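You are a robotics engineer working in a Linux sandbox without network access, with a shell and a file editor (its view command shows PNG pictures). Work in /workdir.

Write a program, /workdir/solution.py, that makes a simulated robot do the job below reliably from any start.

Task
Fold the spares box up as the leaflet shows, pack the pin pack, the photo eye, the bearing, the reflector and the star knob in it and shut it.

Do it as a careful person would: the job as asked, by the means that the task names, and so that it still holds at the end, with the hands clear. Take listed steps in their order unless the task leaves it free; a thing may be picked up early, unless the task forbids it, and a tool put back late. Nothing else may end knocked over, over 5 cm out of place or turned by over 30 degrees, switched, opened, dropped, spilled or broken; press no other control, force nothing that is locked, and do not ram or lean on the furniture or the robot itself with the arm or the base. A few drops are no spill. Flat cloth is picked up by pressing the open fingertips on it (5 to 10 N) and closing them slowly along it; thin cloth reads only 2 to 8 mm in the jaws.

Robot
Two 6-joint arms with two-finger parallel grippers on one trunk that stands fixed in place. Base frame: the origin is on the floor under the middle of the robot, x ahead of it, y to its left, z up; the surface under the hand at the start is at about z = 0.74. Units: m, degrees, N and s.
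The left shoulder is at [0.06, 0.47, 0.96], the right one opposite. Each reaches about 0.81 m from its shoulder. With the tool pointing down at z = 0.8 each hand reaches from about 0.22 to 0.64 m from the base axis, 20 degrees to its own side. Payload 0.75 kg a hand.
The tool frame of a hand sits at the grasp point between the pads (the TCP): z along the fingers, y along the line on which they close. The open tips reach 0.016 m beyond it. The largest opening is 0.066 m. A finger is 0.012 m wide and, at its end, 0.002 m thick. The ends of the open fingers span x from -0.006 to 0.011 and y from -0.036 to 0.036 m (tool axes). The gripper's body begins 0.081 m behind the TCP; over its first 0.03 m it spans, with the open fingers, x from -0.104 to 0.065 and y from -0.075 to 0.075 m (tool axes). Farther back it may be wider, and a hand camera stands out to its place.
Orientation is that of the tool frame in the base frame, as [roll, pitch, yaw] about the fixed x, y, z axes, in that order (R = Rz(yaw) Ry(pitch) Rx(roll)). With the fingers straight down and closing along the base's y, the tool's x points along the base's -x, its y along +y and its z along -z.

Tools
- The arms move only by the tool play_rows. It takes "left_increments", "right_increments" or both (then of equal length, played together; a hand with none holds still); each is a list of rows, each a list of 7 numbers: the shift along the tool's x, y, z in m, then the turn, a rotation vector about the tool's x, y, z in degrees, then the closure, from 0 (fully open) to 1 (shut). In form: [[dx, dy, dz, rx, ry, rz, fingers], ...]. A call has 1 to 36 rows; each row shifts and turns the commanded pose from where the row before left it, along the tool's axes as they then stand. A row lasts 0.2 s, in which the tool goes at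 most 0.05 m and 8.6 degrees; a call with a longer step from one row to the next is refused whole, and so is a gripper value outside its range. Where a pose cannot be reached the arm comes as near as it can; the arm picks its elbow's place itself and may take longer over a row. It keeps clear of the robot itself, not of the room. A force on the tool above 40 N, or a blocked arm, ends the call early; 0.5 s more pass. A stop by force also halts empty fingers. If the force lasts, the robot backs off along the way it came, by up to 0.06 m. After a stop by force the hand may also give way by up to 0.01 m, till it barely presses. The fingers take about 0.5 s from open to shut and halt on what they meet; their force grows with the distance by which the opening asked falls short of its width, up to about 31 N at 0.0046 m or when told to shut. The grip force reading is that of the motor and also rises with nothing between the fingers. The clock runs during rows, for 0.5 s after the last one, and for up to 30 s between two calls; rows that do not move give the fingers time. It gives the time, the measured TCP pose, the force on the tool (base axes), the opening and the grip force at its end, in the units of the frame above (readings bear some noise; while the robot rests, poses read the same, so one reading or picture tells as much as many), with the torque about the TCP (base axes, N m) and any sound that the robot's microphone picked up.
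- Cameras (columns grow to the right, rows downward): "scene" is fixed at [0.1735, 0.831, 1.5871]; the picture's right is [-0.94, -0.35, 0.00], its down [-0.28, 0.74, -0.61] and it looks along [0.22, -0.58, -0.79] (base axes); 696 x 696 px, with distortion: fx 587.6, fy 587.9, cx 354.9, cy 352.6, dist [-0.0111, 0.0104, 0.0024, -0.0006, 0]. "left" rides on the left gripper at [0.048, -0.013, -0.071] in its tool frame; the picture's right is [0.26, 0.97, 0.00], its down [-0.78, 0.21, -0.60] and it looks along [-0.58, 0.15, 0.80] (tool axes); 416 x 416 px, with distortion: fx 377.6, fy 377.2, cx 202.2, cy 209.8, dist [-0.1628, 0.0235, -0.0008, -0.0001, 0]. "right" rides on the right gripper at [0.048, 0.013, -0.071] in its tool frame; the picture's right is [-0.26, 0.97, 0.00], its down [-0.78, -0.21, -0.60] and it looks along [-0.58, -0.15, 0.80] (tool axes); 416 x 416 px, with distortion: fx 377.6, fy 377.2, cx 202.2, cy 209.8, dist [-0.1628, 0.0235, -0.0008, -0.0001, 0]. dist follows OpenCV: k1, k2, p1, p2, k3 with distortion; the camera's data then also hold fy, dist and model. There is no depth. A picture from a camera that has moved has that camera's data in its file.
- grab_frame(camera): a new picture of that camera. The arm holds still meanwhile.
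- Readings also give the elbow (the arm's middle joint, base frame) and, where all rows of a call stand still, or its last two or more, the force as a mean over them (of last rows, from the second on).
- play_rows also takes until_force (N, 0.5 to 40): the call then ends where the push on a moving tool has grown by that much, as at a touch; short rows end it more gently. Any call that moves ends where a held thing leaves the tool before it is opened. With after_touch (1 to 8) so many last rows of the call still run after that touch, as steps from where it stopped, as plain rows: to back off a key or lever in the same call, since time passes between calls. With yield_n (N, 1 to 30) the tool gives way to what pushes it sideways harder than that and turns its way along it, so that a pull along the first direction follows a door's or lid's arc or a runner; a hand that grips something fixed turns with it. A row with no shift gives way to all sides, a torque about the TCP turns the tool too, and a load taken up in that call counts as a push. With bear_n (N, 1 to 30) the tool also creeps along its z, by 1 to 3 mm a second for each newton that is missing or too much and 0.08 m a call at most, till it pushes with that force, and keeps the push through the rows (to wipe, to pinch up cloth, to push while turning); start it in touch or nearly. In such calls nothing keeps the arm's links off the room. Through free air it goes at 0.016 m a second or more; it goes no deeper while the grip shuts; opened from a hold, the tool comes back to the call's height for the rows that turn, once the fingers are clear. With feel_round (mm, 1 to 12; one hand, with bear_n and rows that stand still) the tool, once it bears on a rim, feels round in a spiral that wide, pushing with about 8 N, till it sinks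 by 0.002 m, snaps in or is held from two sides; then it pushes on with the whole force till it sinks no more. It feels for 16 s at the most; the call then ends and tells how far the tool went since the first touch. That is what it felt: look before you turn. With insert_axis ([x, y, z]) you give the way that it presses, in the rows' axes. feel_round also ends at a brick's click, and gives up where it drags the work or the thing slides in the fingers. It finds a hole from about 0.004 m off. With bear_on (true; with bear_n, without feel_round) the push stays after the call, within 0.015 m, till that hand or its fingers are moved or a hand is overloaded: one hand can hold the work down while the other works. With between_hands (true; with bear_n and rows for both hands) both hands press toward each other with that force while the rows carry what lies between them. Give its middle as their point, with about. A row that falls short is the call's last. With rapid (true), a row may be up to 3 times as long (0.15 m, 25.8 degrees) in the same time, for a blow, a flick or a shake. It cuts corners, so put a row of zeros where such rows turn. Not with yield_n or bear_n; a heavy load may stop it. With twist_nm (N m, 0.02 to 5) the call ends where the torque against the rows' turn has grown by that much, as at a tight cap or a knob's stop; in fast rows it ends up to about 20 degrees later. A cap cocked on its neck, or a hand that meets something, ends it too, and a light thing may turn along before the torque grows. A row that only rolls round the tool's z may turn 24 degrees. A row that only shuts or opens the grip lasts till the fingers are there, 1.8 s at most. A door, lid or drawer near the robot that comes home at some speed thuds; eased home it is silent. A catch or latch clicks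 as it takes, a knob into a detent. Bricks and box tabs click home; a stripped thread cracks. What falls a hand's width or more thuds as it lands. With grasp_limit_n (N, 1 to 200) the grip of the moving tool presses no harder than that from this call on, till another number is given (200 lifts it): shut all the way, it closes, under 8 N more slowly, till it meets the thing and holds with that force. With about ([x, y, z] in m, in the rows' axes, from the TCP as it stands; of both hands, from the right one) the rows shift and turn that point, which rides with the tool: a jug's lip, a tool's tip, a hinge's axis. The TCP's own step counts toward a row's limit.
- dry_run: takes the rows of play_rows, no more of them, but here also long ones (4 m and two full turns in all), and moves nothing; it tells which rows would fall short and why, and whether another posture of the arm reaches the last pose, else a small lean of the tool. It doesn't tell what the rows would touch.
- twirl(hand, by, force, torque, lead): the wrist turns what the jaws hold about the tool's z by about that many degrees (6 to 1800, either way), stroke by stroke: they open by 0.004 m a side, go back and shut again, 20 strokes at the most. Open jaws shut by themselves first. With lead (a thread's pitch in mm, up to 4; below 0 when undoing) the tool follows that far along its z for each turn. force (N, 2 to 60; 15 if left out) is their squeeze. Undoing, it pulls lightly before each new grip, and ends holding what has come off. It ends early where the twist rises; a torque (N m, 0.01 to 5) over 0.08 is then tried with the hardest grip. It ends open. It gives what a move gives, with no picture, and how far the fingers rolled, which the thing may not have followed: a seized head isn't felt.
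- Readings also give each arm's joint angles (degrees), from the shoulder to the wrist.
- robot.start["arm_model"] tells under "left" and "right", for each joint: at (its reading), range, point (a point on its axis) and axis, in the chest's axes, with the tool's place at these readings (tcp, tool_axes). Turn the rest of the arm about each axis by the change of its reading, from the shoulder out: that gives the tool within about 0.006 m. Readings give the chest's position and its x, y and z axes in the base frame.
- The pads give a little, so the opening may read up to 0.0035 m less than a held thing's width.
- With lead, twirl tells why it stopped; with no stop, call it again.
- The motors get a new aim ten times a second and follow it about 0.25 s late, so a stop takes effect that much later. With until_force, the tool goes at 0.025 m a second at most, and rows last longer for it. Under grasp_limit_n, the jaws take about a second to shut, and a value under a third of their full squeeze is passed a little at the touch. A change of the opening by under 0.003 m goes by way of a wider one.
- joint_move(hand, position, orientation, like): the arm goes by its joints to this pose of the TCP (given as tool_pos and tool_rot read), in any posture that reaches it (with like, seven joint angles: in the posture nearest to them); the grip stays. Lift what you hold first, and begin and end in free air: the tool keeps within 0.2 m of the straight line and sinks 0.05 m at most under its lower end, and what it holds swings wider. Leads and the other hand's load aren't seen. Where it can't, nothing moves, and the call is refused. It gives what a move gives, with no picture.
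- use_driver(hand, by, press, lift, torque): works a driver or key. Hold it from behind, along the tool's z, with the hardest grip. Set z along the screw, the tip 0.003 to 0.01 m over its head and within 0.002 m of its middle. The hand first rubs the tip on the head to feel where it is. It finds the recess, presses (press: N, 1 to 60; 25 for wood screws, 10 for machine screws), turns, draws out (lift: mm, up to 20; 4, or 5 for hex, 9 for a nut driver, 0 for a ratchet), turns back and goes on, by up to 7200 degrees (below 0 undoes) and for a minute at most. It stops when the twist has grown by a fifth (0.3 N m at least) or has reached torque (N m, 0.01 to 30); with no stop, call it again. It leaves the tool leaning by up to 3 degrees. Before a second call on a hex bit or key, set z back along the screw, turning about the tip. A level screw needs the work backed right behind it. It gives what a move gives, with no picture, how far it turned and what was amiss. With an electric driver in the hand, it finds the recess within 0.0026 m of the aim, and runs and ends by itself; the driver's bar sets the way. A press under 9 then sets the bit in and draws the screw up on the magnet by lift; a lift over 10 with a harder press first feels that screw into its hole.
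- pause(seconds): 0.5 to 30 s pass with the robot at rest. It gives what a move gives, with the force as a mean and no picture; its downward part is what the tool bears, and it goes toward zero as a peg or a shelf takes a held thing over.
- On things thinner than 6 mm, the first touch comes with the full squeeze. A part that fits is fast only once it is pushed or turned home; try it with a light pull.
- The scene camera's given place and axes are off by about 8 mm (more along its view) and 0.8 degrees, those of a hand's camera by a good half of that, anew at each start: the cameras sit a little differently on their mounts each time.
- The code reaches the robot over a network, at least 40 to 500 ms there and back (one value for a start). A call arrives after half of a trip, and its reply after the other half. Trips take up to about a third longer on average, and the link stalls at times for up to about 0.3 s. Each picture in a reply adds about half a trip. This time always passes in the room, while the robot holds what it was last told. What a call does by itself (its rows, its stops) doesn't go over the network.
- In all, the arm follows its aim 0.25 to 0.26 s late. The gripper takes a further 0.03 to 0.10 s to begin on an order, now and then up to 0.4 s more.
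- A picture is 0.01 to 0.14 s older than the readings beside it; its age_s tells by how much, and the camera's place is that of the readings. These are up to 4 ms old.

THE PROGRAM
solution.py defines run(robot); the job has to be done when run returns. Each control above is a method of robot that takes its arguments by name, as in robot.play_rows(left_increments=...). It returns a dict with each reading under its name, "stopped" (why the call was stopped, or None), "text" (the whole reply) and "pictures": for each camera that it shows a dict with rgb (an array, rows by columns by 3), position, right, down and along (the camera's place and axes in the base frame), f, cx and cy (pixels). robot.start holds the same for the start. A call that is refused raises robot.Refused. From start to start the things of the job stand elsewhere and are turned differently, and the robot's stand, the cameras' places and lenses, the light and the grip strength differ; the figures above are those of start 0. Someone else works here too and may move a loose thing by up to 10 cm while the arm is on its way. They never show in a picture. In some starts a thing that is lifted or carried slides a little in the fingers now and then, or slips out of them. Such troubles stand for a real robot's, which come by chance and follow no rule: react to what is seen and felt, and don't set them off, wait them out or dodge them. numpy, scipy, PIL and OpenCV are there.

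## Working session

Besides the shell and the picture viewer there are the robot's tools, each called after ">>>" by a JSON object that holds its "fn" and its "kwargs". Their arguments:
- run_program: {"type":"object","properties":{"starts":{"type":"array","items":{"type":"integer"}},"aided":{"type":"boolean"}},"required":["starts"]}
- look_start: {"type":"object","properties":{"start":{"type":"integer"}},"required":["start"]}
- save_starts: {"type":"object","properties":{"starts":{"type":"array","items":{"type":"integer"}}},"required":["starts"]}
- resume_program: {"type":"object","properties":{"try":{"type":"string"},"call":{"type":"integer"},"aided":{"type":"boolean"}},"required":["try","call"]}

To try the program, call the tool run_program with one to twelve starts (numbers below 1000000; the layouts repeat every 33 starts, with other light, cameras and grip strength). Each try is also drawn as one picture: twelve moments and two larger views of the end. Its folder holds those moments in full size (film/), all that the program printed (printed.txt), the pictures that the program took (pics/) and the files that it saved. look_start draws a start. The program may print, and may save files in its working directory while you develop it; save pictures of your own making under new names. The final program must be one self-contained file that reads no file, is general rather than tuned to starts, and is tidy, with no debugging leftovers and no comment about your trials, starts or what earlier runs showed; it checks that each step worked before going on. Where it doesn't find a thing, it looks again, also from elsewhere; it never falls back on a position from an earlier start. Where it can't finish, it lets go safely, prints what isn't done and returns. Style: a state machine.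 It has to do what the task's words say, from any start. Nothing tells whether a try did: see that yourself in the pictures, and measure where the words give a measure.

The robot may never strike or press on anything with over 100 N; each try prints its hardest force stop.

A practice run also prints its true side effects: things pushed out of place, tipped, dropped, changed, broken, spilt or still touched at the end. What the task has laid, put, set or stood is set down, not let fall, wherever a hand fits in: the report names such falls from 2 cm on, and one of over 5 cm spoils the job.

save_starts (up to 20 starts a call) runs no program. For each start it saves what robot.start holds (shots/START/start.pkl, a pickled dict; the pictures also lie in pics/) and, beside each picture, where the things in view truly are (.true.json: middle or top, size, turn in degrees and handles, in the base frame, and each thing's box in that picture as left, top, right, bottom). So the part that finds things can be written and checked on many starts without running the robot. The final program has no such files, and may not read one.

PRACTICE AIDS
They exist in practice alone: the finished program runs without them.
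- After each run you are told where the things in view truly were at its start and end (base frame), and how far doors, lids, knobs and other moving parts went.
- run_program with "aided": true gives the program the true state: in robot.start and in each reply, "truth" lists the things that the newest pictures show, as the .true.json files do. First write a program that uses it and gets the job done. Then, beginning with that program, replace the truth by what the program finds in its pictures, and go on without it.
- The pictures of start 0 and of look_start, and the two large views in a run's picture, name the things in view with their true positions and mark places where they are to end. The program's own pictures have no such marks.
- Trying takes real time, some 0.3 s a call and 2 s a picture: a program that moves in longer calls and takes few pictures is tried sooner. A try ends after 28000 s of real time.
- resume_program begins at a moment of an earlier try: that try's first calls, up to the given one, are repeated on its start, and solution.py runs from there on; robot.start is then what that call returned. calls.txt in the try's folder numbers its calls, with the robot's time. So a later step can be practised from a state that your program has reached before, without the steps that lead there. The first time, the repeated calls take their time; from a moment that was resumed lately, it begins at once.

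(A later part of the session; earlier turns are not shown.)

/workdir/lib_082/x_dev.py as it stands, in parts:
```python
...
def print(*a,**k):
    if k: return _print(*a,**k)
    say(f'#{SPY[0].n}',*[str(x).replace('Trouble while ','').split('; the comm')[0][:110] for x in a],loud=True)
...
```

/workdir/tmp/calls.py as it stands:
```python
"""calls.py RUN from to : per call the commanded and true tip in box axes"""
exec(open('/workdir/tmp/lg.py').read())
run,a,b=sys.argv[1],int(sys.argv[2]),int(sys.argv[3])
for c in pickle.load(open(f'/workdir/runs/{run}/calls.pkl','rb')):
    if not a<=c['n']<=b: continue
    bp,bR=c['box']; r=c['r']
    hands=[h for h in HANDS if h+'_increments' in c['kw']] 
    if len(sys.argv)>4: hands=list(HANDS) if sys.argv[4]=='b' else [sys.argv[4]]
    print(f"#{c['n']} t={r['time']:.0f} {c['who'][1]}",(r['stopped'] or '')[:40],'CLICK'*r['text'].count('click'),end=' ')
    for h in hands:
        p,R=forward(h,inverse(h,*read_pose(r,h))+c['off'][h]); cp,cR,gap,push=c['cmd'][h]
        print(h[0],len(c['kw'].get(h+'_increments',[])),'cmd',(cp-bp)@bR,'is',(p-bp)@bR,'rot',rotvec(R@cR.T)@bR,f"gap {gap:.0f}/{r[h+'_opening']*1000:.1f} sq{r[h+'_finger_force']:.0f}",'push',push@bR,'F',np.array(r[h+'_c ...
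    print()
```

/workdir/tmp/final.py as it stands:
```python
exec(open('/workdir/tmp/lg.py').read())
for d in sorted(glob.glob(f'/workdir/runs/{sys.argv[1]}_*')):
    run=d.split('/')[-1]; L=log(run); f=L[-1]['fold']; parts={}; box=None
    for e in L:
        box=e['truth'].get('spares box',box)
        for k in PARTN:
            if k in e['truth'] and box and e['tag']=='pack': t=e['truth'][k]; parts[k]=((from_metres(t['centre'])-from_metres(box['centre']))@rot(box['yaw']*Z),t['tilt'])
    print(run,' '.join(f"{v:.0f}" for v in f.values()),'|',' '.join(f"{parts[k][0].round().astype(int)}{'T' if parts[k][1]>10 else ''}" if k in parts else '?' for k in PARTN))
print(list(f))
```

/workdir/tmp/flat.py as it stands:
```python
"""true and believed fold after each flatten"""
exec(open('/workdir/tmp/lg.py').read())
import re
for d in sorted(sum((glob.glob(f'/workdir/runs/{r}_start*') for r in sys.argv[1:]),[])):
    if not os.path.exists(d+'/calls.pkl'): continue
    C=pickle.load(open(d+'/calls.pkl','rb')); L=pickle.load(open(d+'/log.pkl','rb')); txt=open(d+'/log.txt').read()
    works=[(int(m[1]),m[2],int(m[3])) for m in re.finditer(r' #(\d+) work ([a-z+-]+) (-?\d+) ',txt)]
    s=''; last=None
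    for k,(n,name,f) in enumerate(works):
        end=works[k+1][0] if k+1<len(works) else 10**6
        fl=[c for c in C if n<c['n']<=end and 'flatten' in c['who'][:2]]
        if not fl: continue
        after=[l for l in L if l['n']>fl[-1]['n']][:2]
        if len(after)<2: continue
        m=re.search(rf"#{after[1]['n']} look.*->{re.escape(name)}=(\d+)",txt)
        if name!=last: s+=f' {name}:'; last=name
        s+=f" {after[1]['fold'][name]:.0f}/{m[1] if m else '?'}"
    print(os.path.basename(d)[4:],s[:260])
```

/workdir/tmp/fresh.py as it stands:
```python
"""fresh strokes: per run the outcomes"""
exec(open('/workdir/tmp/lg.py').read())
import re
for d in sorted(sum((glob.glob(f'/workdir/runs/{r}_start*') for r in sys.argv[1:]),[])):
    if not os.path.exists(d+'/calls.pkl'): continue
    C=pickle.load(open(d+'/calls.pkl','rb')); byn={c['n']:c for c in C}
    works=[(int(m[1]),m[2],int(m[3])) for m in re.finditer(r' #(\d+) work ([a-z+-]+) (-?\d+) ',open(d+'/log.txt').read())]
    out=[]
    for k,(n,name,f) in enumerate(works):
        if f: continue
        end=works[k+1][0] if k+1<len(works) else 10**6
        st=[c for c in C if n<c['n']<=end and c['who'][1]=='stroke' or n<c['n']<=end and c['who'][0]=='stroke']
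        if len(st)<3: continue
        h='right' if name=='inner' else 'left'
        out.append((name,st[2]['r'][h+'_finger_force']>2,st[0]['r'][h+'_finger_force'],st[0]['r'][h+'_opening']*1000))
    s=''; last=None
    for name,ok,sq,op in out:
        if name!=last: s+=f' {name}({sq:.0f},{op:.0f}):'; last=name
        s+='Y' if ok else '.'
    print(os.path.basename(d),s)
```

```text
start 59: the program ran to its end; ended at 1086 s after 540 calls; force stops 0; side effects: none; picture: runs/082_start59/film.png
truly, at the start (base frame, m): spares box middle [0.337, 0.229, 0.741], turned -8.0 degrees; pin pack middle [0.302, -0.147, 0.751], turned -178.0 degrees; spares box inside top [0.337, 0.231, 0.743], turned -8.0 degrees; photo eye middle [0.324, -0.074, 0.75], turned 18.0 degrees; bearing middle [0.504, -0.186, 0.748], turned 129.0 degrees; reflector middle [0.485, -0.028, 0.748], turned -95.0 degrees; star knob middle [0.563, -0.112, 0.752], turned 68.0 degrees; spares box front wall middle [0.323, 0.129, 0.741], turned to -0.0 degrees (shut 90.0, open 0.0); spares box wall top middle [0.319, 0.103, 0.741], turned to -0.0 degrees (shut 90.0, open 0.0); spares box inner wall middle [0.316, 0.078, 0.741], turned to 0.0 degrees (shut 90.0, open 0.0); spares box right front ear middle [0.43, 0.111, 0.741], turned to -0.0 degrees (shut 90.0, open 0.0); spares box left front ear middle [0.214, 0.141, 0.741], turned to -0.0 degrees (shut 90.0, open 0.0); spares box right side middle [0.445, 0.214, 0.741], turned to 0.0 degrees (shut 90.0, open 0.0); spares box left side middle [0.229, 0.244, 0.741], turned to 0.0 degrees (shut 90.0, open 0.0); spares box back wall middle [0.351, 0.33, 0.741], turned to -0.0 degrees (shut 90.0, open 0.0); spares box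 right back ear middle [0.459, 0.314, 0.741], turned to 0.0 degrees (shut 90.0, open 0.0)
truly, at the end (base frame, m): spares box middle [0.371, 0.002, 0.741], turned -1.0 degrees; spares box wall top middle [0.37, -0.074, 0.787], turned to 79.6 degrees (shut 90.0, open 0.0); spares box front wall middle [0.37, -0.078, 0.764], turned to 89.5 degrees (shut 90.0, open 0.0); spares box inner wall middle [0.37, -0.07, 0.766], turned to 99.3 degrees (shut 90.0, open 0.0); spares box lid flap middle [0.37, -0.066, 0.768], turned to 88.2 degrees (shut 90.0, open 0.0); spares box left side middle [0.285, 0.003, 0.764], turned to 90.6 degrees (shut 90.0, open 0.0); spares box left lid wing middle [0.291, 0.006, 0.769], turned to 97.5 degrees (shut 90.0, open 0.0); spares box back wall middle [0.372, 0.082, 0.764], turned to 88.4 degrees (shut 90.0, open 0.0); spares box lid middle [0.371, 0.008, 0.787], turned to 91.6 degrees (shut 90.0, open 0.0); spares box right lid wing middle [0.451, 0.004, 0.769], turned to 97.0 degrees (shut 90.0, open 0.0); spares box right side middle [0.458, 0.001, 0.764], turned to 89.9 degrees (shut 90.0, open 0.0)
truly, parts that move: spares box front wall turns from 90 (shut) to 0 (open) degrees: -0 at the start, -0.2 to 90.4 on the way, 89.5 at the end; spares box wall top turns from 90 (shut) to 0 (open) degrees: -0 at the start, -0.1 to 97.6 on the way, 79.6 at the end; spares box inner wall turns from 90 (shut) to 0 (open) degrees: 0 at the start, -0.1 to 110.9 on the way, 99.3 at the end; spares box right front ear turns from 90 (shut) to 0 (open) degrees: -0 at the start, -56.2 to 148.2 on the way, 89.6 at the end; spares box left front ear turns from 90 (shut) to 0 (open) degrees: -0 at the start, -62.6 to 152 on the way, 89.6 at the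 end; spares box right side turns from 90 (shut) to 0 (open) degrees: 0 at the start, 0 to 153.9 on the way, 89.9 at the end; spares box left side turns from 90 (shut) to 0 (open) degrees: 0 at the start, 0 to 155.9 on the way, 90.6 at the end; spares box back wall turns from 90 (shut) to 0 (open) degrees: -0 at the start, -0.8 to 91 on the way, 88.4 at the end
#158 making room for the folded box: the reflector is not rightly in the fingers
#167 making room for the folded box: the reflector is not rightly in the fingers
#540 The box is folded, packed and shut.
END #540 t=1086 real 1892s cpu 65s None {'survey': 1, 'calibrate': 2, 'make_room': 1, 'fold_sides': 12, 'clear_stand': 4, 'fold_front_ears': 5, 'lift_front': 2, 'roll_front': 2, 'fold_back_ears': 3, 'crease_lid': 11, 'raise_back': 3, 'pack': 6, 'shut': 1}

start 62: the program ran to its end; ended at 1121 s after 559 calls; force stops 1, the hardest at 40 N; side effects: none; picture: runs/082_start62/film.png
truly, at the start (base frame, m): spares box middle [0.501, 0.313, 0.741], turned -14.0 degrees; pin pack middle [0.498, -0.214, 0.751], turned 128.0 degrees; spares box inside top [0.502, 0.314, 0.743], turned -14.0 degrees; photo eye middle [0.456, 0.074, 0.75], turned -180.0 degrees; bearing middle [0.332, -0.05, 0.748], turned -59.0 degrees; reflector middle [0.576, -0.175, 0.748], turned 94.0 degrees; star knob middle [0.41, -0.079, 0.752], turned 136.0 degrees; spares box left front ear middle [0.37, 0.238, 0.741], turned to -0.0 degrees (shut 90.0, open 0.0); spares box inner wall middle [0.464, 0.164, 0.741], turned to 0.0 degrees (shut 90.0, open 0.0); spares box wall top middle [0.47, 0.189, 0.741], turned to -0.0 degrees (shut 90.0, open 0.0); spares box front wall middle [0.477, 0.214, 0.741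], turned to -0.0 degrees (shut 90.0, open 0.0); spares box left side middle [0.396, 0.339, 0.741], turned to 0.0 degrees (shut 90.0, open 0.0); spares box right front ear middle [0.582, 0.185, 0.741], turned to -0.0 degrees (shut 90.0, open 0.0); spares box left back ear middle [0.42, 0.437, 0.741], turned to 0.0 degrees (shut 90.0, open 0.0); spares box right side middle [0.607, 0.286, 0.741], turned to 0.0 degrees (shut 90.0, open 0.0); spares box back wall middle [0.526, 0.411, 0.741], turned to -0.0 degrees (shut 90.0, open 0.0)
truly, at the end (base frame, m): spares box middle [0.384, -0.013, 0.741], turned 1.0 degrees; spares box wall top middle [0.385, -0.089, 0.787], turned to 80.4 degrees (shut 90.0, open 0.0); spares box front wall middle [0.385, -0.092, 0.764], turned to 89.4 degrees (shut 90.0, open 0.0); spares box inner wall middle [0.385, -0.085, 0.765], turned to 98.6 degrees (shut 90.0, open 0.0); spares box lid flap middle [0.385, -0.081, 0.763], turned to 86.3 degrees (shut 90.0, open 0.0); spares box left side middle [0.298, -0.014, 0.764], turned to 91.0 degrees (shut 90.0, open 0.0); spares box left lid wing middle [0.305, -0.01, 0.767], turned to 98.2 degrees (shut 90.0, open 0.0); spares box lid middle [0.384, -0.006, 0.784], turned to 93.7 degrees (shut 90.0, open 0.0); spares box back wall middle [0.384, 0.067, 0.764], turned to 88.4 degrees (shut 90.0, open 0.0); spares box right lid wing middle [0.464, -0.008, 0.767], turned to 98.4 degrees (shut 90.0, open 0.0); spares box right side middle [0.471, -0.012, 0.764], turned to 89.9 degrees (shut 90.0, open 0.0)
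truly, parts that move: spares box left front ear turns from 90 (shut) to 0 (open) degrees: -0 at the start, -58.5 to 147.2 on the way, 89.6 at the end; spares box inner wall turns from 90 (shut) to 0 (open) degrees: 0 at the start, -0.1 to 109.6 on the way, 98.6 at the end; spares box wall top turns from 90 (shut) to 0 (open) degrees: -0 at the start, -0.1 to 97.5 on the way, 80.4 at the end; spares box front wall turns from 90 (shut) to 0 (open) degrees: -0 at the start, -0.2 to 90 on the way, 89.4 at the end; spares box left side turns from 90 (shut) to 0 (open) degrees: 0 at the start, 0 to 154.5 on the way, 91 at the end; spares box right front ear turns from 90 (shut) to 0 (open) degrees: -0 at the start, -47.7 to 151.6 on the way, 89.6 at the end; spares box left back ear turns from 90 (shut) to 0 (open) degrees: 0 at the start, -58.4 to 172 on the way, 100.7 at the end; spares box right side turns from 90 (shut) to 0 (open) degrees: 0 at the start, 0 to 151.4 on the way, 89.9 at the end
#559 The box is folded, packed and shut.
END #559 t=1121 real 1932s cpu 61s None {'survey': 1, 'calibrate': 2, 'make_room': 1, 'fold_sides': 12, 'clear_stand': 4, 'fold_front_ears': 5, 'lift_front': 2, 'roll_front': 2, 'fold_back_ears': 3, 'crease_lid': 12, 'raise_back': 3, 'pack': 6, 'shut': 1}

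start 63: the program ran to its end; ended at 1087 s after 591 calls; force stops 0; side effects: none; picture: runs/082_start63/film.png
truly, at the start (base frame, m): spares box middle [0.333, 0.295, 0.741], turned 10.0 degrees; pin pack middle [0.345, 0.014, 0.751], turned -2.0 degrees; spares box inside top [0.333, 0.297, 0.743], turned 10.0 degrees; photo eye middle [0.539, -0.107, 0.75], turned -170.0 degrees; bearing middle [0.399, -0.058, 0.748], turned -165.0 degrees; reflector middle [0.534, 0.07, 0.748], turned 23.0 degrees; inert cartridge middle [0.379, -0.685, 0.754], turned 3.0 degrees; inert cartridge middle [0.345, -0.685, 0.754], turned 3.0 degrees; inert cartridge middle [0.413, -0.685, 0.754], turned 3.0 degrees; inert cartridge middle [0.311, -0.685, 0.754], turned 3.0 degrees; pierced side plate middle [0.5, -0.74, 0.825], turned 0.0 degrees; grooved rubber pad middle [0.345, -0.685, 0.745], turned -90.0 degrees; inert cartridge middle [0.277, -0.685, 0.754], turned 3.0 degrees; pierced side plate middle [0.55, -0.74, 0.825], turned 0.0 degrees; slotted plate stand middle [0.525, -0.74, 0.754], turned -90.0 degrees; short wooden tray middle [0.345, -0.86, 0.751], turned -90.0 degrees
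truly, at the end (base frame, m): spares box middle [0.399, -0.005, 0.741], turned 3.0 degrees; spares box wall top middle [0.404, -0.081, 0.787], turned to 80.1 degrees (shut 90.0, open 0.0); spares box front wall middle [0.404, -0.084, 0.764], turned to 89.5 degrees (shut 90.0, open 0.0); spares box inner wall middle [0.403, -0.077, 0.766], turned to 98.9 degrees (shut 90.0, open 0.0); spares box left side middle [0.313, -0.01, 0.764], turned to 90.8 degrees (shut 90.0, open 0.0); spares box lid flap middle [0.403, -0.073, 0.763], turned to 86.2 degrees (shut 90.0, open 0.0); spares box left lid wing middle [0.319, -0.005, 0.766], turned to 95.0 degrees (shut 90.0, open 0.0); spares box lid middle [0.399, 0.001, 0.784], turned to 93.7 degrees (shut 90.0, open 0.0); spares box back wall middle [0.395, 0.075, 0.764], turned to 88.4 degrees (shut 90.0, open 0.0); spares box right lid wing middle [0.479, 0.003, 0.767], turned to 96.8 degrees (shut 90.0, open 0.0); spares box right side middle [0.486, 0.0, 0.764], turned to 89.9 degrees (shut 90.0, open 0.0)
truly, parts that move: spares box left side turns from 90 (shut) to 0 (open) degrees: 0 at the start, 0 to 152.2 on the way, 90.8 at the end; spares box left front ear turns from 90 (shut) to 0 (open) degrees: -0 at the start, -49 to 144.5 on the way, 89.6 at the end; spares box left back ear turns from 90 (shut) to 0 (open) degrees: 0 at the start, -49 to 172 on the way, 100.1 at the end; spares box front wall turns from 90 (shut) to 0 (open) degrees: -0 at the start, -0.2 to 90 on the way, 89.5 at the end; spares box wall top turns from 90 (shut) to 0 (open) degrees: -0 at the start, -0.1 to 97.8 on the way, 80.1 at the end; spares box left lid wing turns from 90 (shut) to 0 (open) degrees: 0 at the start, 0 to 163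 on the way, 95 at the end; spares box inner wall turns from 90 (shut) to 0 (open) degrees: 0 at the start, 0 to 109.9 on the way, 98.9 at the end; spares box back wall turns from 90 (shut) to 0 (open) degrees: -0 at the start, -0.2 to 91 on the way, 88.4 at the end
#591 The box is folded, packed and shut.
END #591 t=1086 real 1848s cpu 64s None {'survey': 1, 'calibrate': 2, 'make_room': 1, 'fold_sides': 13, 'clear_stand': 3, 'fold_front_ears': 7, 'lift_front': 2, 'roll_front': 2, 'fold_back_ears': 3, 'crease_lid': 12, 'raise_back': 3, 'pack': 6, 'shut': 1}

start 65: the program ran to its end; ended at 1064 s after 548 calls; force stops 0; side effects: none; picture: runs/082_start65/film.png
truly, at the start (base frame, m): spares box middle [0.408, 0.334, 0.741], turned -16.0 degrees; pin pack middle [0.487, 0.109, 0.751], turned 100.0 degrees; spares box inside top [0.408, 0.336, 0.743], turned -16.0 degrees; photo eye middle [0.512, 0.015, 0.75], turned 27.0 degrees; bearing middle [0.316, -0.085, 0.748], turned -97.0 degrees; reflector middle [0.491, -0.163, 0.748], turned 175.0 degrees; star knob middle [0.392, -0.018, 0.752], turned -2.0 degrees; spares box front wall middle [0.38, 0.236, 0.741], turned to -0.0 degrees (shut 90.0, open 0.0); spares box wall top middle [0.373, 0.211, 0.741], turned to -0.0 degrees (shut 90.0, open 0.0); spares box left front ear middle [0.274, 0.264, 0.741], turned to -0.0 degrees (shut 90.0, open 0.0); spares box left side middle [0.303, 0.364, 0.741], turned to 0.0 degrees (shut 90.0, open 0.0); spares box inner wall middle [0.366, 0.187, 0.741], turned to 0.0 degrees (shut 90.0, open 0.0); spares box right front ear middle [0.484, 0.204, 0.741], turned to -0.0 degrees (shut 90.0, open 0.0); spares box right side middle [0.513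, 0.305, 0.741], turned to 0.0 degrees (shut 90.0, open 0.0); spares box back wall middle [0.435, 0.432, 0.741], turned to -0.0 degrees (shut 90.0, open 0.0); spares box left back ear middle [0.33, 0.461, 0.741], turned to 0.0 degrees (shut 90.0, open 0.0)
truly, at the end (base frame, m): spares box middle [0.368, -0.008, 0.741], turned 2.0 degrees; spares box wall top middle [0.37, -0.084, 0.787], turned to 80.3 degrees (shut 90.0, open 0.0); spares box front wall middle [0.371, -0.087, 0.764], turned to 89.4 degrees (shut 90.0, open 0.0); spares box inner wall middle [0.37, -0.08, 0.765], turned to 98.7 degrees (shut 90.0, open 0.0); spares box lid flap middle [0.37, -0.076, 0.762], turned to 86.3 degrees (shut 90.0, open 0.0); spares box left side middle [0.281, -0.011, 0.764], turned to 90.9 degrees (shut 90.0, open 0.0); spares box left lid wing middle [0.288, -0.007, 0.766], turned to 97.7 degrees (shut 90.0, open 0.0); spares box lid middle [0.367, -0.002, 0.784], turned to 93.6 degrees (shut 90.0, open 0.0); spares box back wall middle [0.364, 0.072, 0.764], turned to 88.7 degrees (shut 90.0, open 0.0); spares box right lid wing middle [0.447, -0.001, 0.766], turned to 97.8 degrees (shut 90.0, open 0.0); spares box right side middle [0.454, -0.005, 0.764], turned to 89.9 degrees (shut 90.0, open 0.0); inert cartridge middle [0.277, -0.635, 0.754], turned 3.0 degrees; inert cartridge middle [0.311, -0.635, 0.754], turned 3.0 degrees
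truly, parts that move: spares box front wall turns from 90 (shut) to 0 (open) degrees: -0 at the start, -0.2 to 90 on the way, 89.4 at the end; spares box wall top turns from 90 (shut) to 0 (open) degrees: -0 at the start, -0 to 97.5 on the way, 80.3 at the end; spares box left front ear turns from 90 (shut) to 0 (open) degrees: -0 at the start, -68.8 to 144.8 on the way, 89.6 at the end; spares box left side turns from 90 (shut) to 0 (open) degrees: 0 at the start, 0 to 157.7 on the way, 90.9 at the end; spares box inner wall turns from 90 (shut) to 0 (open) degrees: 0 at the start, 0 to 109.9 on the way, 98.7 at the end; spares box right front ear turns from 90 (shut) to 0 (open) degrees: -0 at the start, -36.3 to 152.6 on the way, 89.9 at the end; spares box right side turns from 90 (shut) to 0 (open) degrees: 0 at the start, 0 to 150.6 on the way, 89.9 at the end; spares box back wall turns from 90 (shut) to 0 (open) degrees: -0 at the start, -0.3 to 90.9 on the way, 88.7 at the end
#548 The box is folded, packed and shut.
END #548 t=1064 real 1825s cpu 61s None {'survey': 1, 'calibrate': 2, 'make_room': 2, 'fold_sides': 11, 'clear_stand': 4, 'fold_front_ears': 6, 'lift_front': 2, 'roll_front': 2, 'fold_back_ears': 3, 'crease_lid': 10, 'raise_back': 3, 'pack': 6, 'shut': 1}

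start 85: the program ran to its end; ended at 1327 s after 663 calls; force stops 0; side effects: none; picture: runs/082_start85/film.png
truly, at the start (base frame, m): spares box middle [0.475, 0.309, 0.741], turned 49.0 degrees; pin pack middle [0.308, -0.049, 0.751], turned 70.0 degrees; spares box inside top [0.474, 0.31, 0.743], turned 49.0 degrees; photo eye middle [0.418, -0.16, 0.75], turned 166.0 degrees; bearing middle [0.4, 0.001, 0.748], turned 81.0 degrees; reflector middle [0.498, -0.082, 0.748], turned 93.0 degrees; star knob middle [0.578, -0.026, 0.752], turned 65.0 degrees; spares box left side middle [0.404, 0.226, 0.741], turned to 0.0 degrees (shut 90.0, open 0.0); spares box left back ear middle [0.328, 0.292, 0.741], turned to 0.0 degrees (shut 90.0, open 0.0); spares box left front ear middle [0.484, 0.159, 0.741], turned to -0.0 degrees (shut 90.0, open 0.0); spares box left lid wing middle [0.258, 0.364, 0.741], turned to 0.0 degrees (shut 90.0, open 0.0); spares box back wall middle [0.398, 0.375, 0.741], turned to -0.0 degrees (shut 90.0, open 0.0); spares box front wall middle [0.553, 0.243, 0.741], turned to -0.0 degrees (shut 90.0, open 0.0); spares box wall top middle [0.572, 0.226, 0.741], turned to -0.0 degrees (shut 90.0, open 0.0); spares box lid middle [0.324, 0.438, 0.741], turned to -0.0 degrees (shut 90.0, open 0.0); spares box inner wall middle [0.592, 0.21, 0.741], turned to 0.0 degrees (shut 90.0, open 0.0)
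truly, at the end (base frame, m): spares box middle [0.379, -0.001, 0.741], turned 6.0 degrees; spares box wall top middle [0.387, -0.076, 0.787], turned to 80.4 degrees (shut 90.0, open 0.0); spares box front wall middle [0.388, -0.08, 0.764], turned to 89.4 degrees (shut 90.0, open 0.0); spares box left side middle [0.293, -0.01, 0.764], turned to 90.8 degrees (shut 90.0, open 0.0); spares box inner wall middle [0.387, -0.073, 0.765], turned to 98.6 degrees (shut 90.0, open 0.0); spares box left lid wing middle [0.299, -0.006, 0.767], turned to 97.3 degrees (shut 90.0, open 0.0); spares box lid flap middle [0.386, -0.069, 0.763], turned to 86.5 degrees (shut 90.0, open 0.0); spares box back wall middle [0.37, 0.078, 0.764], turned to 88.6 degrees (shut 90.0, open 0.0); spares box lid middle [0.378, 0.005, 0.784], turned to 93.5 degrees (shut 90.0, open 0.0); spares box right lid wing middle [0.457, 0.012, 0.767], turned to 98.7 degrees (shut 90.0, open 0.0); spares box right side middle [0.465, 0.009, 0.764], turned to 89.9 degrees (shut 90.0, open 0.0)
truly, parts that move: spares box left side turns from 90 (shut) to 0 (open) degrees: 0 at the start, 0 to 149.7 on the way, 90.8 at the end; spares box left back ear turns from 90 (shut) to 0 (open) degrees: 0 at the start, -41.2 to 172 on the way, 101 at the end; spares box left front ear turns from 90 (shut) to 0 (open) degrees: -0 at the start, -41.3 to 146.4 on the way, 89.6 at the end; spares box left lid wing turns from 90 (shut) to 0 (open) degrees: 0 at the start, 0 to 166.4 on the way, 97.3 at the end; spares box back wall turns from 90 (shut) to 0 (open) degrees: -0 at the start, -0.4 to 91 on the way, 88.6 at the end; spares box front wall turns from 90 (shut) to 0 (open) degrees: -0 at the start, -0.2 to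 89.9 on the way, 89.4 at the end; spares box wall top turns from 90 (shut) to 0 (open) degrees: -0 at the start, -0.1 to 96.7 on the way, 80.4 at the end; spares box lid turns from 90 (shut) to 0 (open) degrees: -0 at the start, -0.7 to 93.5 on the way, 93.5 at the end
#565 packing the parts: stopped in row 5 (right hand): the held thing left the tool
#663 The box is folded, packed and shut.
END #663 t=1327 real 2119s cpu 67s None {'survey': 1, 'calibrate': 2, 'make_room': 1, 'fold_sides': 18, 'clear_stand': 4, 'fold_front_ears': 6, 'lift_front': 2, 'roll_front': 2, 'fold_back_ears': 3, 'crease_lid': 11, 'raise_back': 3, 'pack': 6, 'shut': 1}

start 75: the program ran to its end; ended at 1142 s after 600 calls; force stops 0; side effects: none; picture: runs/082_start75/film.png
truly, at the start (base frame, m): spares box middle [0.413, 0.278, 0.741], turned 33.0 degrees; pin pack middle [0.576, 0.044, 0.751], turned -67.0 degrees; spares box inside top [0.412, 0.28, 0.743], turned 33.0 degrees; photo eye middle [0.584, -0.082, 0.75], turned 4.0 degrees; bearing middle [0.47, -0.212, 0.748], turned 121.0 degrees; reflector middle [0.382, -0.074, 0.748], turned 55.0 degrees; star knob middle [0.302, 0.014, 0.752], turned -14.0 degrees; spares box left side middle [0.321, 0.22, 0.741], turned to 0.0 degrees (shut 90.0, open 0.0); spares box left front ear middle [0.377, 0.132, 0.741], turned to -0.0 degrees (shut 90.0, open 0.0); spares box left back ear middle [0.267, 0.305, 0.741], turned to 0.0 degrees (shut 90.0, open 0.0); spares box front wall middle [0.468, 0.193, 0.741], turned to -0.0 degrees (shut 90.0, open 0.0); spares box wall top middle [0.482, 0.171, 0.741], turned to -0.0 degrees (shut 90.0, open 0.0); spares box inner wall middle [0.495, 0.149, 0.741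], turned to 0.0 degrees (shut 90.0, open 0.0); spares box back wall middle [0.358, 0.364, 0.741], turned to -0.0 degrees (shut 90.0, open 0.0); spares box left lid wing middle [0.221, 0.394, 0.741], turned to 0.0 degrees (shut 90.0, open 0.0); spares box right side middle [0.505, 0.337, 0.741], turned to 0.0 degrees (shut 90.0, open 0.0)
truly, at the end (base frame, m): spares box middle [0.398, -0.013, 0.741], turned 2.0 degrees; pin pack middle [0.34, -0.011, 0.754], turned -86.0 degrees; spares box inside top [0.398, -0.011, 0.743], turned 2.0 degrees; photo eye middle [0.38, -0.024, 0.753], turned 83.0 degrees; bearing middle [0.439, -0.038, 0.751], turned 151.0 degrees; reflector middle [0.446, 0.018, 0.751], turned 91.0 degrees; star knob middle [0.394, 0.024, 0.755], turned -46.0 degrees; spares box left front ear middle [0.343, -0.091, 0.764], turned to 89.6 degrees (shut 90.0, open 0.0); spares box wall top middle [0.401, -0.089, 0.787], turned to 80.1 degrees (shut 90.0, open 0.0); spares box front wall middle [0.401, -0.092, 0.764], turned to 89.5 degrees (shut 90.0, open 0.0); spares box left side middle [0.312, -0.016, 0.764], turned to 90.6 degrees (shut 90.0, open 0.0); spares box inner wall middle [0.4, -0.085, 0.766], turned to 98.9 degrees (shut 90.0, open 0.0); spares box left lid wing middle [0.319, -0.012, 0.766], turned to 99.9 degrees (shut 90.0, open 0.0); spares box lid middle [0.398, -0.006, 0.783], turned to 94.1 degrees (shut 90.0, open 0.0); spares box left back ear middle [0.334, 0.057, 0.764], turned to 98.5 degrees (shut 90.0, open 0.0); spares box back wall middle [0.395, 0.067, 0.764], turned to 88.4 degrees (shut 90.0, open 0.0)
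truly, parts that move: spares box left side turns from 90 (shut) to 0 (open) degrees: 0 at the start, 0 to 153.3 on the way, 90.6 at the end; spares box left front ear turns from 90 (shut) to 0 (open) degrees: -0 at the start, -53 to 144.5 on the way, 89.6 at the end; spares box left back ear turns from 90 (shut) to 0 (open) degrees: 0 at the start, -53 to 172 on the way, 98.5 at the end; spares box front wall turns from 90 (shut) to 0 (open) degrees: -0 at the start, -0.2 to 89.9 on the way, 89.5 at the end; spares box wall top turns from 90 (shut) to 0 (open) degrees: -0 at the start, -0.1 to 98.1 on the way, 80.1 at the end; spares box inner wall turns from 90 (shut) to 0 (open) degrees: 0 at the start, 0 to 109 on the way, 98.9 at the end; spares box back wall turns from 90 (shut) to 0 (open) degrees: -0 at the start, -0.5 to 91 on the way, 88.4 at the end; spares box left lid wing turns from 90 (shut) to 0 (open) degrees: 0 at the start, 0 to 167.7 on the way, 99.9 at the end
#600 The box is folded, packed and shut.
END #600 t=1142 real 1945s cpu 63s None {'survey': 1, 'calibrate': 2, 'make_room': 1, 'fold_sides': 13, 'clear_stand': 5, 'fold_front_ears': 5, 'lift_front': 2, 'roll_front': 2, 'fold_back_ears': 3, 'crease_lid': 13, 'raise_back': 3, 'pack': 6, 'shut': 1}
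```

```bash
cd /workdir; python tmp/final.py 082; python tmp/fresh.py 082; python tmp/flat.py 082; grep -c WRONG runs/082*/log.txt; grep WRONG runs/082*/log.txt | head -20
```

```text
082_start53 90 80 99 88 92 88 90 90 95 98 91 90 95 96 | [-51   3  13] [-10 -11  12] [ 42 -25  10] [49 27 10] [-3 37 14]
082_start58 90 80 99 91 94 86 90 90 100 98 91 90 100 97 | [-54   5  13] [-12 -18  12] [ 42 -28  10] [49 19 10] [-3 37 14]
082_start59 90 80 99 88 92 88 90 90 101 97 91 90 102 98 | [-55   4  13] [ -9 -25  12] [ 41 -27  10] [50 33 10] [-3 40 14]
082_start62 89 80 99 88 94 86 90 90 98 98 91 90 101 98 | [-53   1  13] [-12 -25  12] [ 39 -29  10] [48 30 10] [-3 35 14]
082_start63 90 80 99 88 94 86 90 90 98 97 91 90 100 95 | [-51  -1  13] [ -8 -21  12] [ 42 -25  10] [50 33 10] [-2 41 14]
082_start65 89 80 99 89 94 86 90 90 99 98 91 90 100 98 | [-49   1  13] [-11 -17  12] [ 39 -30  10] [53 22 10] [ 4 41 14]
082_start75 90 80 99 91 94 86 90 90 100 95 91 90 100 100 | [-57   4  13] [-17 -10  12] [ 40 -26  10] [50 28 10] [-2 37 14]
082_start80 89 81 98 91 94 86 90 90 107 98 90 90 99 97 | [-55  -1  13] [-12 -25  12] [ 40 -33  10] [46 30 10] [-7 34 14]
082_start81 90 80 99 88 94 86 90 90 96 95 90 90 97 96 | [-50   6  13] [-6 -9 12] [ 42 -27  10] [49 31 10] [-2 38 14]
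082_start82 89 81 98 89 93 87 90 90 99 98 91 90 101 96 | [-53   1  13] [ -8 -28  12] [ 43 -27  10] [48 27 10] [-3 35 14]
082_start83 90 80 99 91 92 87 89 90 101 97 91 90 101 94 | [-52  -4  13] [-13 -26  12] [ 38 -32  10] [48 27 10] [-2 37 14]
082_start85 89 80 99 89 94 86 90 90 101 99 91 90 101 97 | [-54   1  13] [-11 -18  12] [ 40 -25  10] [47 29 10] [-2 43 14]
['front', 'top', 'inner', 'back', 'lid', 'flap', 'side+', 'front ear+', 'back ear+', 'wing+', 'side-', 'front ear-', 'back ear-', 'wing-']
082_start53  side-(10,62):.Y side+(10,62):.Y inner(10,62):Y wing-(11,62):Y wing+(12,64):.Y flap(11,62):Y
082_start58  side+(12,60):.Y side-(12,61):.Y inner(12,62):Y wing-(13,60):..Y wing+(12,63):Y flap(13,62):Y
082_start59  side+(10,62):Y side-(10,63):Y inner(10,62):Y wing-(10,62):Y wing+(10,62):Y flap(10,63):Y
082_start62  side-(12,62):Y side+(13,62):.Y inner(12,62):Y wing-(12,62):Y wing+(13,63):Y flap(13,62):Y
082_start63  side+(10,62):.Y side-(10,62):.Y inner(10,62):Y wing-(10,60):.Y wing+(10,64):Y flap(10,63):Y
082_start65  side-(10,63):Y side+(10,63):Y inner(13,62):Y wing-(10,62):Y wing+(13,61):Y flap(10,60):Y
082_start75  side-(10,63):.Y side+(10,61):.Y inner(10,60):Y wing-(10,62):Y wing+(10,62):Y flap(10,62):Y
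082_start80  side-(10,62):Y side+(11,63):Y inner(10,63):Y wing-(10,63):Y wing+(10,63):Y flap(11,63):Y
082_start81  side+(9,63):.Y side-(9,64):Y inner(10,62):Y wing-(10,64):Y wing+(10,62):Y flap(10,63):Y
082_start82  side-(11,62):..Y side+(10,61):..Y inner(11,62):Y wing-(11,61):..Y wing+(11,60):Y flap(11,62):Y
082_start83  side-(10,63):Y side+(10,61):Y inner(10,62):Y wing-(10,62):.Y wing+(10,62):Y flap(10,61):.Y
082_start85  side-(12,62):..Y side+(12,60):..Y inner(12,62):Y wing-(12,61):.Y wing+(12,62):Y flap(12,60):Y
start53  side-: 90/88 side+: 88/85 wing-: 96/95 wing+: 98/94
start58  side+: 87/84 90/87 side-: 91/89 wing-: 98/97 wing+: 98/94
start59  side+: 91/88 side-: 91/87 wing-: 98/97 wing+: 97/92
start62  side-: 91/91 side+: 90/87 wing-: 98/97 wing+: 74/72 99/94
start63  side+: 87/84 92/89 side-: 89/86 wing-: 95/94 wing+: 97/92
start65  side-: 93/94 side+: 89/85 wing-: 98/97 wing+: 98/92
start75  side-: 90/87 side+: 77/74 91/88 wing-: 98/86 100/86 100/86 wing+: 95/92
start80  side-: 89/88 side+: 92/89 wing-: 97/96 wing+: 98/95
start81  side+: 88/84 92/90 side-: 91/89 wing-: 96/94 wing+: 96/91
start82  side-: 88/89 93/92 side+: 88/84 88/86 wing-: 96/99 wing+: 98/94
start83  side-: 81/80 92/90 side+: 77/76 88/86 wing-: 94/92 wing+: 97/93
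start85  side-: 86/83 89/87 side+: 78/77 87/85 88/86 wing-: 98/91 wing+: 99/91
runs/082_start53/log.txt:1
runs/082_start58/log.txt:0
runs/082_start59/log.txt:0
runs/082_start62/log.txt:0
runs/082_start63/log.txt:2
runs/082_start65/log.txt:1
runs/082_start75/log.txt:0
runs/082_start80/log.txt:0
runs/082_start81/log.txt:2
runs/082_start82/log.txt:1
runs/082_start83/log.txt:0
runs/082_start85/log.txt:0
runs/082_start53/log.txt:  WRONG back ear+ 8->-12
runs/082_start63/log.txt:  WRONG front ear+ -14->-33
runs/082_start63/log.txt:  WRONG flap 15->86
runs/082_start65/log.txt:  WRONG flap 70->86
runs/082_start81/log.txt:  WRONG back ear+ -14->-30
runs/082_start81/log.txt:  WRONG back ear+ -14->-30
runs/082_start82/log.txt:  WRONG flap 55->87
```

```bash
cd /workdir; for s in 81 58 59 83 85; do echo == $s; grep -B6 -A5 "not rightly\|left the tool" runs/082_start$s/log.txt | grep -v "look " | cut -c1-170 | head -34; done; grep -h "passed its limit" runs/082*/log.txt | cut -c1-120
```

```text
== 81
 #60 work side+ 0 along0 pitch0 at [356.3 201.4] -6
 #75 work side+ 10 along0 pitch0 at [346.9 204.2] -6
   MSG#82 stopped in row 3 (left hand): the held thing left the tool; the commanded pose is now the measured one
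 #86 work side+ 32 along0 pitch0 at [333.4 208.1] -6
 #95 work side+ 67 along0 pitch0 at [328.3 210.1] -7
 #106 work side+ 84 along0 pitch0 at [321.5 211.8] -7
   MSG#111 stopped in row 29 (left hand): the held thing left the tool; the commanded pose is now the measured one
  WRONG back ear+ -14->-30
 #118 carry from [314.6 214.1] -8 to [388. 200.]
  WRONG back ear+ -14->-30
--
 #126 work side- 0 along0 pitch0 at [386.9 202.5] 0
 #144 work side- 10 along0 pitch0 at [392.2 202.7] 0
   MSG#151 stopped in row 3 (left hand): the held thing left the tool; the commanded pose is now the measured one
 #155 work side- 33 along0 pitch0 at [409.  204.3] 1
 #164 work side- 70 along0 pitch0 at [410.6 203.8] 1
--
#253 t=487 [954s cpu 31] roll_front
 #259 roll
   MSG#267 stopped in row 5 (right hand): the held thing left the tool; the commanded pose is now the measured one
 #279 straddle_front
   MSG#286 heard: click, click
--
 #335 work wing- 10 along0 pitch0 at [390.5   0.3] -1
  #337 poor fit 44/39
   MSG#342 stopped in row 3 (left hand): the held thing left the tool; the commanded pose is now the measured one
 #346 work wing- 48 along0 pitch0 at [399.7  -4.7] -5
 #357 work wing+ 0 along0 pitch0 at [402.4  -4.1] -5
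--
   spot bearing r True [419.5 -36.1] err [8.5 5.1]  z11 tilt0
 #499 stow reflector [ 484. -220.] right [30.5 15.   0. ] 90 15
 #499 take reflector [ 484. -220.] right [30.5 15.   0. ]
   spot reflector r True [ 496.9 -233.3] err [15.1 -2.7] 1 z8 tilt0
#504 packing the parts: the reflector is not rightly in the fingers
== 58
 #82 work side+ 71 along0 pitch20 at [295.7 407.4] 2
 #93 take reflector [381.8 167.5] left [250.  15.   0.]
   spot reflector l True [383.8 171.1] err [ 3.2 -6.1] -1 z8 tilt0
#98 folding up the sides: the reflector is not rightly in the fingers
#98 t=197 [393s cpu 14] recover
   spot reflector s False [383.8 171.1] err [ 16.2 -66.1] 1 z8 tilt0
#102 t=205 [414s cpu 16] fold_sides
 #102 carry from [281.7 408.4] 1 to [388. 380.]
 #110 work side+ 84 along0 pitch20 at [385.7 384.6] 1
   MSG#117 stopped in row 28 (left hand): the held thing left the tool; the commanded pose is now the measured one
 #124 work side- 0 along0 pitch0 at [379.5 384.9] 0
== 59
#141 t=266 [619s cpu 21] clear_stand
 #141 take photo eye [321.8 -77.9] right [197.  15.   0.]
   spot photo eye r True [321.2 -72.4] err [ 2.8 -1.6] -1 z10 tilt0
 #153 take reflector [487.8 -29.1] right [86. 15.  0.]
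   spot reflector r True [490.  -25.4] err [-5.  -2.6] 1 z8 tilt0
#158 making room for the folded box: the reflector is not rightly in the fingers
#158 t=308 [680s cpu 23] recover
   spot reflector s False [490.  -25.4] err [ 70.  -13.6] 9 z8 tilt0
#162 t=315 [693s cpu 24] clear_stand
 #162 take reflector [562.1 -39.4] right [274. -30.  12.]
   spot reflector r True [562.9 -37.5] err [-2.9 -1.5] -1 z8 tilt0
#167 making room for the folded box: the reflector is not rightly in the fingers
#167 t=330 [710s cpu 25] recover
#171 t=342 [727s cpu 26] clear_stand
#171 t=342 [727s cpu 26] fold_front_ears
 #171 take pin pack [ 303.4 -149.8] right [364.   5.   0.]
== 83
 #44 work side- 32 along0 pitch0 at [491.8 377.5] -16
 #53 work side- 72 along0 pitch0 at [493.6 377.2] -16
   MSG#58 stopped in row 24 (left hand): the held thing left the tool; the commanded pose is now the measured one
 #65 work side- 80 along0 pitch0 at [504.1 376. ] -15
   MSG#70 stopped in row 29 (left hand): the held thing left the tool; the commanded pose is now the measured one
   MSG#73 stopped in row 2 (left hand): the force on the tool passed its limit at 47 N (the readings are from after the stop); the commanded
 #77 work side+ 0 along-30 pitch10 at [509.2 375.5] -14
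 #96 work side+ 10 along-30 pitch10 at [504.6 377.2] -14
   MSG#103 stopped in row 3 (left hand): the held thing left the tool; the commanded pose is now the measured one
 #107 work side+ 29 along0 pitch20 at [488.4 380.8] -14
 #119 work side+ 52 along0 pitch20 at [486.6 381.5] -14
 #128 work side+ 70 along0 pitch20 at [482.7 382.9] -14
   MSG#133 stopped in row 31 (left hand): the held thing left the tool; the commanded pose is now the measured one
 #140 work side+ 76 along0 pitch20 at [442.  401.1] -19
#151 t=312 [699s cpu 19] clear_stand
--
 #476 push_up
#485 t=990 [1726s cpu 56] pack
 #485 stow pin pack [ 342. -258.] right [36.9  5.   0. ] 90 5
 #485 take pin pack [ 342. -258.] right [36.9  5.   0. ]
   spot pin pack r True [ 339.2 -259.4] err [ 0.8 -2.6] -1 z11 tilt0
#490 packing the parts: the pin pack is not rightly in the fingers
#490 t=1001 [1735s cpu 57] recover
   spot pin pack s False [ 339.2 -259.4] err [39.8 33.4] -1 z11 tilt0
   spot bearing s False [ 552. -272.] err [-2. -4.]  z8 tilt0
#494 t=1008 [1745s cpu 59] pack
== 85
 #51 work side- 0 along0 pitch0 at [473.6 301.2] 49
 #73 work side- 10 along0 pitch0 at [473.9 302.8] 48
   MSG#80 stopped in row 3 (left hand): the held thing left the tool; the commanded pose is now the measured one
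 #84 work side- 25 along0 pitch0 at [476.9 306. ] 48
 #94 work side- 34 along0 pitch0 at [480.6 310.6] 48
 #103 work side- 70 along0 pitch0 at [481.4 310.6] 48
   MSG#108 stopped in row 25 (left hand): the held thing left the tool; the commanded pose is now the measured one
 #115 work side- 83 along0 pitch0 at [484.4 311.5] 48
   MSG#120 stopped in row 28 (left hand): the held thing left the tool; the commanded pose is now the measured one
 #127 work side+ 0 along0 pitch0 at [486.4 311.8] 49
--
 #161 work side+ 0 along0 pitch0 at [483.5 310.2] 48
 #186 work side+ 10 along0 pitch0 at [479.6 307.3] 48
   MSG#193 stopped in row 3 (left hand): the held thing left the tool; the commanded pose is now the measured one
 #197 work side+ 26 along0 pitch0 at [469.1 299.7] 48
 #207 work side+ 54 along0 pitch0 at [468.1 298.6] 48
 #216 work side+ 72 along0 pitch0 at [466.7 297.6] 48
   MSG#221 stopped in row 25 (left hand): the held thing left the tool; the commanded pose is now the measured one
 #228 work side+ 77 along0 pitch0 at [440.3 274.1] 46
 #239 work side+ 85 along0 pitch0 at [437.7 272.2] 45
   MSG#244 stopped in row 30 (left hand): the held thing left the tool; the commanded pose is now the measured one
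#251 t=462 [913s cpu 26] clear_stand
 #251 take pin pack [306.2 -52.7] right [69. 15.  0.]
   spot pin pack r True [303.5 -50.9] err [4.5 1.9] 1 z11 tilt0
 #263 take reflector [494.8 -90. ] right [92. 15.  0.]
--
#352 t=683 [1231s cpu 38] roll_front
 #358 roll
   MSG#366 stopped in row 5 (right hand): the held thing left the tool; the commanded pose is now the measured one
   MSG#373 heard: click, click
#378 t=745 [1325s cpu 39] fold_back_ears
 #384 sweep back ear-
--
 #453 work wing+ 0 along0 pitch0 at [397.8  -1.5] 1
   MSG#155 stopped in row 2 (left hand): the force on the tool passed its limit at 40 N (the readings are from after the
#155 folding up the sides: stopped in row 2 (left hand): the force on the tool passed its limit at 40 N (the readin
   MSG#387 stopped in row 2 (left hand): the force on the tool passed its limit at 40 N (the readings are from after the
   MSG#72 stopped in row 1 (left hand): the force on the tool passed its limit at 40 N (the readings are from after the 
#72 folding up the sides: stopped in row 1 (left hand): the force on the tool passed its limit at 40 N (the readin
   MSG#85 stopped in row 3 (left hand): the force on the tool passed its limit at 40 N (the readings are from after the 
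#85 folding up the sides: stopped in row 3 (left hand): the force on the tool passed its limit at 40 N (the readin
   MSG#73 stopped in row 2 (left hand): the force on the tool passed its limit at 47 N (the readings are from after the 
```

```bash
cd /workdir; python tmp/calls.py 082_start59 163 168 right | cut -c1-220; sed -n '/#499 stow/,/#530/p' runs/082_start81/log.txt | cut -c1-170 | head -20; python tmp/calls.py 082_start81 500 505 right | cut -c1-220;  grep -h "spot.*True" runs/082*/log.txt | python -c "
import sys,re,numpy as np
E=[]
for l in sys.stdin:
    m=re.search(r'spot ([a-z ]+) ([rls]) True .* err \[\s*(\S+)\s+(\S+)\s*\]',l)
    if m: E.append((m[1],m[2],np.hypot(float(m[3]),float(m[4]))))
for n in set(e[:2] for e in E):
    v=np.array([e[2] for e in E if e[:2]==n]); print(n,len(v),np.percentile(v,[50,90,100]).round(1))
"
```

```text
#163 t=325 travel   r 33 cmd [ 128.7 -309.4   80.3] is [ 133.2 -310.8   78.8] rot [-0.2  0.3 -0.2] gap 66/66.0 sq0 push [0. 0. 0.] F [-15.2  -8.9   1. ] T [-0. -2.  1.] | 
#165 t=326 take   r 2 cmd [ 144.  -304.5   45.7] is [ 143.5 -304.1   45.4] rot [-0.1  0.3 -0.2] gap 60/60.0 sq0 push [0. 0. 0.] F [-13.7  -7.6   2.6] T [-1.  1. -0.] | 
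#166 t=328 take   r 6 cmd [ 144.1 -304.5   11.7] is [ 144.3 -303.4   11.7] rot [0.1 0.1 0.2] gap 60/60.0 sq0 push [0. 0. 0.] F [-14.4  -8.2   3.3] T [-1.  1. -1.] | 
#167 t=330 take   r 4 cmd [ 144.1 -304.5   11.7] is [ 147.3 -301.5   15.7] rot [ 0.7 -0.8  0.2] gap 0/8.3 sq5 push [0. 0. 0.] F [-4.1 -2.4  4.9] T [ 0. -1. -1.] | 
#168 t=332 withdraw   r 4 cmd [ 144.1 -304.5   11.7] is [ 147.8 -302.1   16.4] rot [ 0.7 -0.8  0.4] gap 20/20.0 sq0 push [0. 0. 0.] F [-4.7 -3.2  3.1] T [ 0. -1. -1.] | 
 #499 stow reflector [ 484. -220.] right [30.5 15.   0. ] 90 15
 #499 take reflector [ 484. -220.] right [30.5 15.   0. ]
   spot reflector r True [ 496.9 -233.3] err [15.1 -2.7] 1 z8 tilt0
#504 packing the parts: the reflector is not rightly in the fingers
#504 t=952 [1675s cpu 60] recover
  #508 look s 363/180 err[5.3 2.8] 0.3  
   spot reflector s False [ 496.9 -233.3] err [ 39.1 -39.7] 2 z8 tilt0
#508 t=959 [1684s cpu 62] pack
 #508 stow reflector [ 496.9 -233.3] right [30. 15.  0.] 90 15
 #508 take reflector [ 496.9 -233.3] right [30. 15.  0.]
   spot reflector r True [ 525.7 -277.7] err [10.3  4.7] -3 z8 tilt0
 #510 stow reflector [ 525.7 -277.7] right [35. 15.  0.] 90 15
 #510 take reflector [ 525.7 -277.7] right [35. 15.  0.]
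   spot reflector r True [ 525.2 -278.7] err [10.8  5.7] 2 z8 tilt0
  #519 look r+s 313/181 err[5.5 2.9] 0.3  
  #526 look r 77/28 err[4.6 3.4] -0.0  
   spot reflector r True [420.9  21.5] err [7.1 4.5] 1 z11 tilt0
 #526 stow star knob [ 568. -234.] right [24.9 15.   0. ] 90 15
 #526 take star knob [ 568. -234.] right [24.9 15.   0. ]
   spot star knob r True [ 568.6 -235.4] err [8.4 5.4]  z12 tilt0
#500 t=945 travel   r 11 cmd [  62.8 -237.4   57.6] is [  62.1 -234.5   58.5] rot [-0.   0.   0.3] gap 66/65.5 sq0 push [0. 0. 0.] F [0.6 0.5 2.6] T [-1.  1.  1.] | 
#502 t=946 take   r 3 cmd [ 117.  -226.3   40.2] is [ 118.4 -225.    40.8] rot [ 0.3 -0.1 -0. ] gap 60/59.7 sq0 push [0. 0. 0.] F [-6.9 -2.8  1.5] T [ 1. -1. -1.] | 
#503 t=948 take   r 6 cmd [ 117.  -226.3    6.2] is [ 116.  -227.7    4.5] rot [-0.1  0.1 -0.4] gap 60/59.4 sq0 push [0. 0. 0.] F [-0.4 -0.2  3.6] T [-1.  1. -0.] | 
#504 t=952 take   r 4 cmd [ 117.  -226.3    6.2] is [ 115.  -227.6    2.9] rot [-0.2  0.4 -0.3] gap 0/0.0 sq12 push [0. 0. 0.] F [-2.3 -0.3  1.2] T [ 0. -1. -1.] | 
#505 t=953 withdraw   r 4 cmd [ 117.  -226.3    6.2] is [ 115.  -227.6    2.8] rot [-0.2  0.4 -0.3] gap 0/0.0 sq11 push [0. 0. 0.] F [-2.9  0.3  1.7] T [ 0. -1. -0.] | 
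('reflector', 'l') 7 [4.2 6.7 6.9]
('bearing', 's') 1 [17.7 17.7 17.7]
('reflector', 's') 1 [16.1 16.1 16.1]
('pin pack', 's') 1 [16.3 16.3 16.3]
('photo eye', 's') 2 [13.6 14.  14.1]
('star knob', 'r') 29 [ 5.  12.7 15.7]
('reflector', 'r') 32 [ 6.2 12.8 16.7]
('bearing', 'l') 6 [4.8 6.9 7. ]
('star knob', 's') 1 [15.9 15.9 15.9]
('pin pack', 'l') 4 [3.6 6.1 7.1]
('pin pack', 'r') 35 [ 4.9 13.1 18.4]
('bearing', 'r') 28 [ 6.  13.7 17.3]
('star knob', 'l') 5 [3.9 6.  6.9]
('photo eye', 'r') 34 [ 6.3 12.5 16.3]
```

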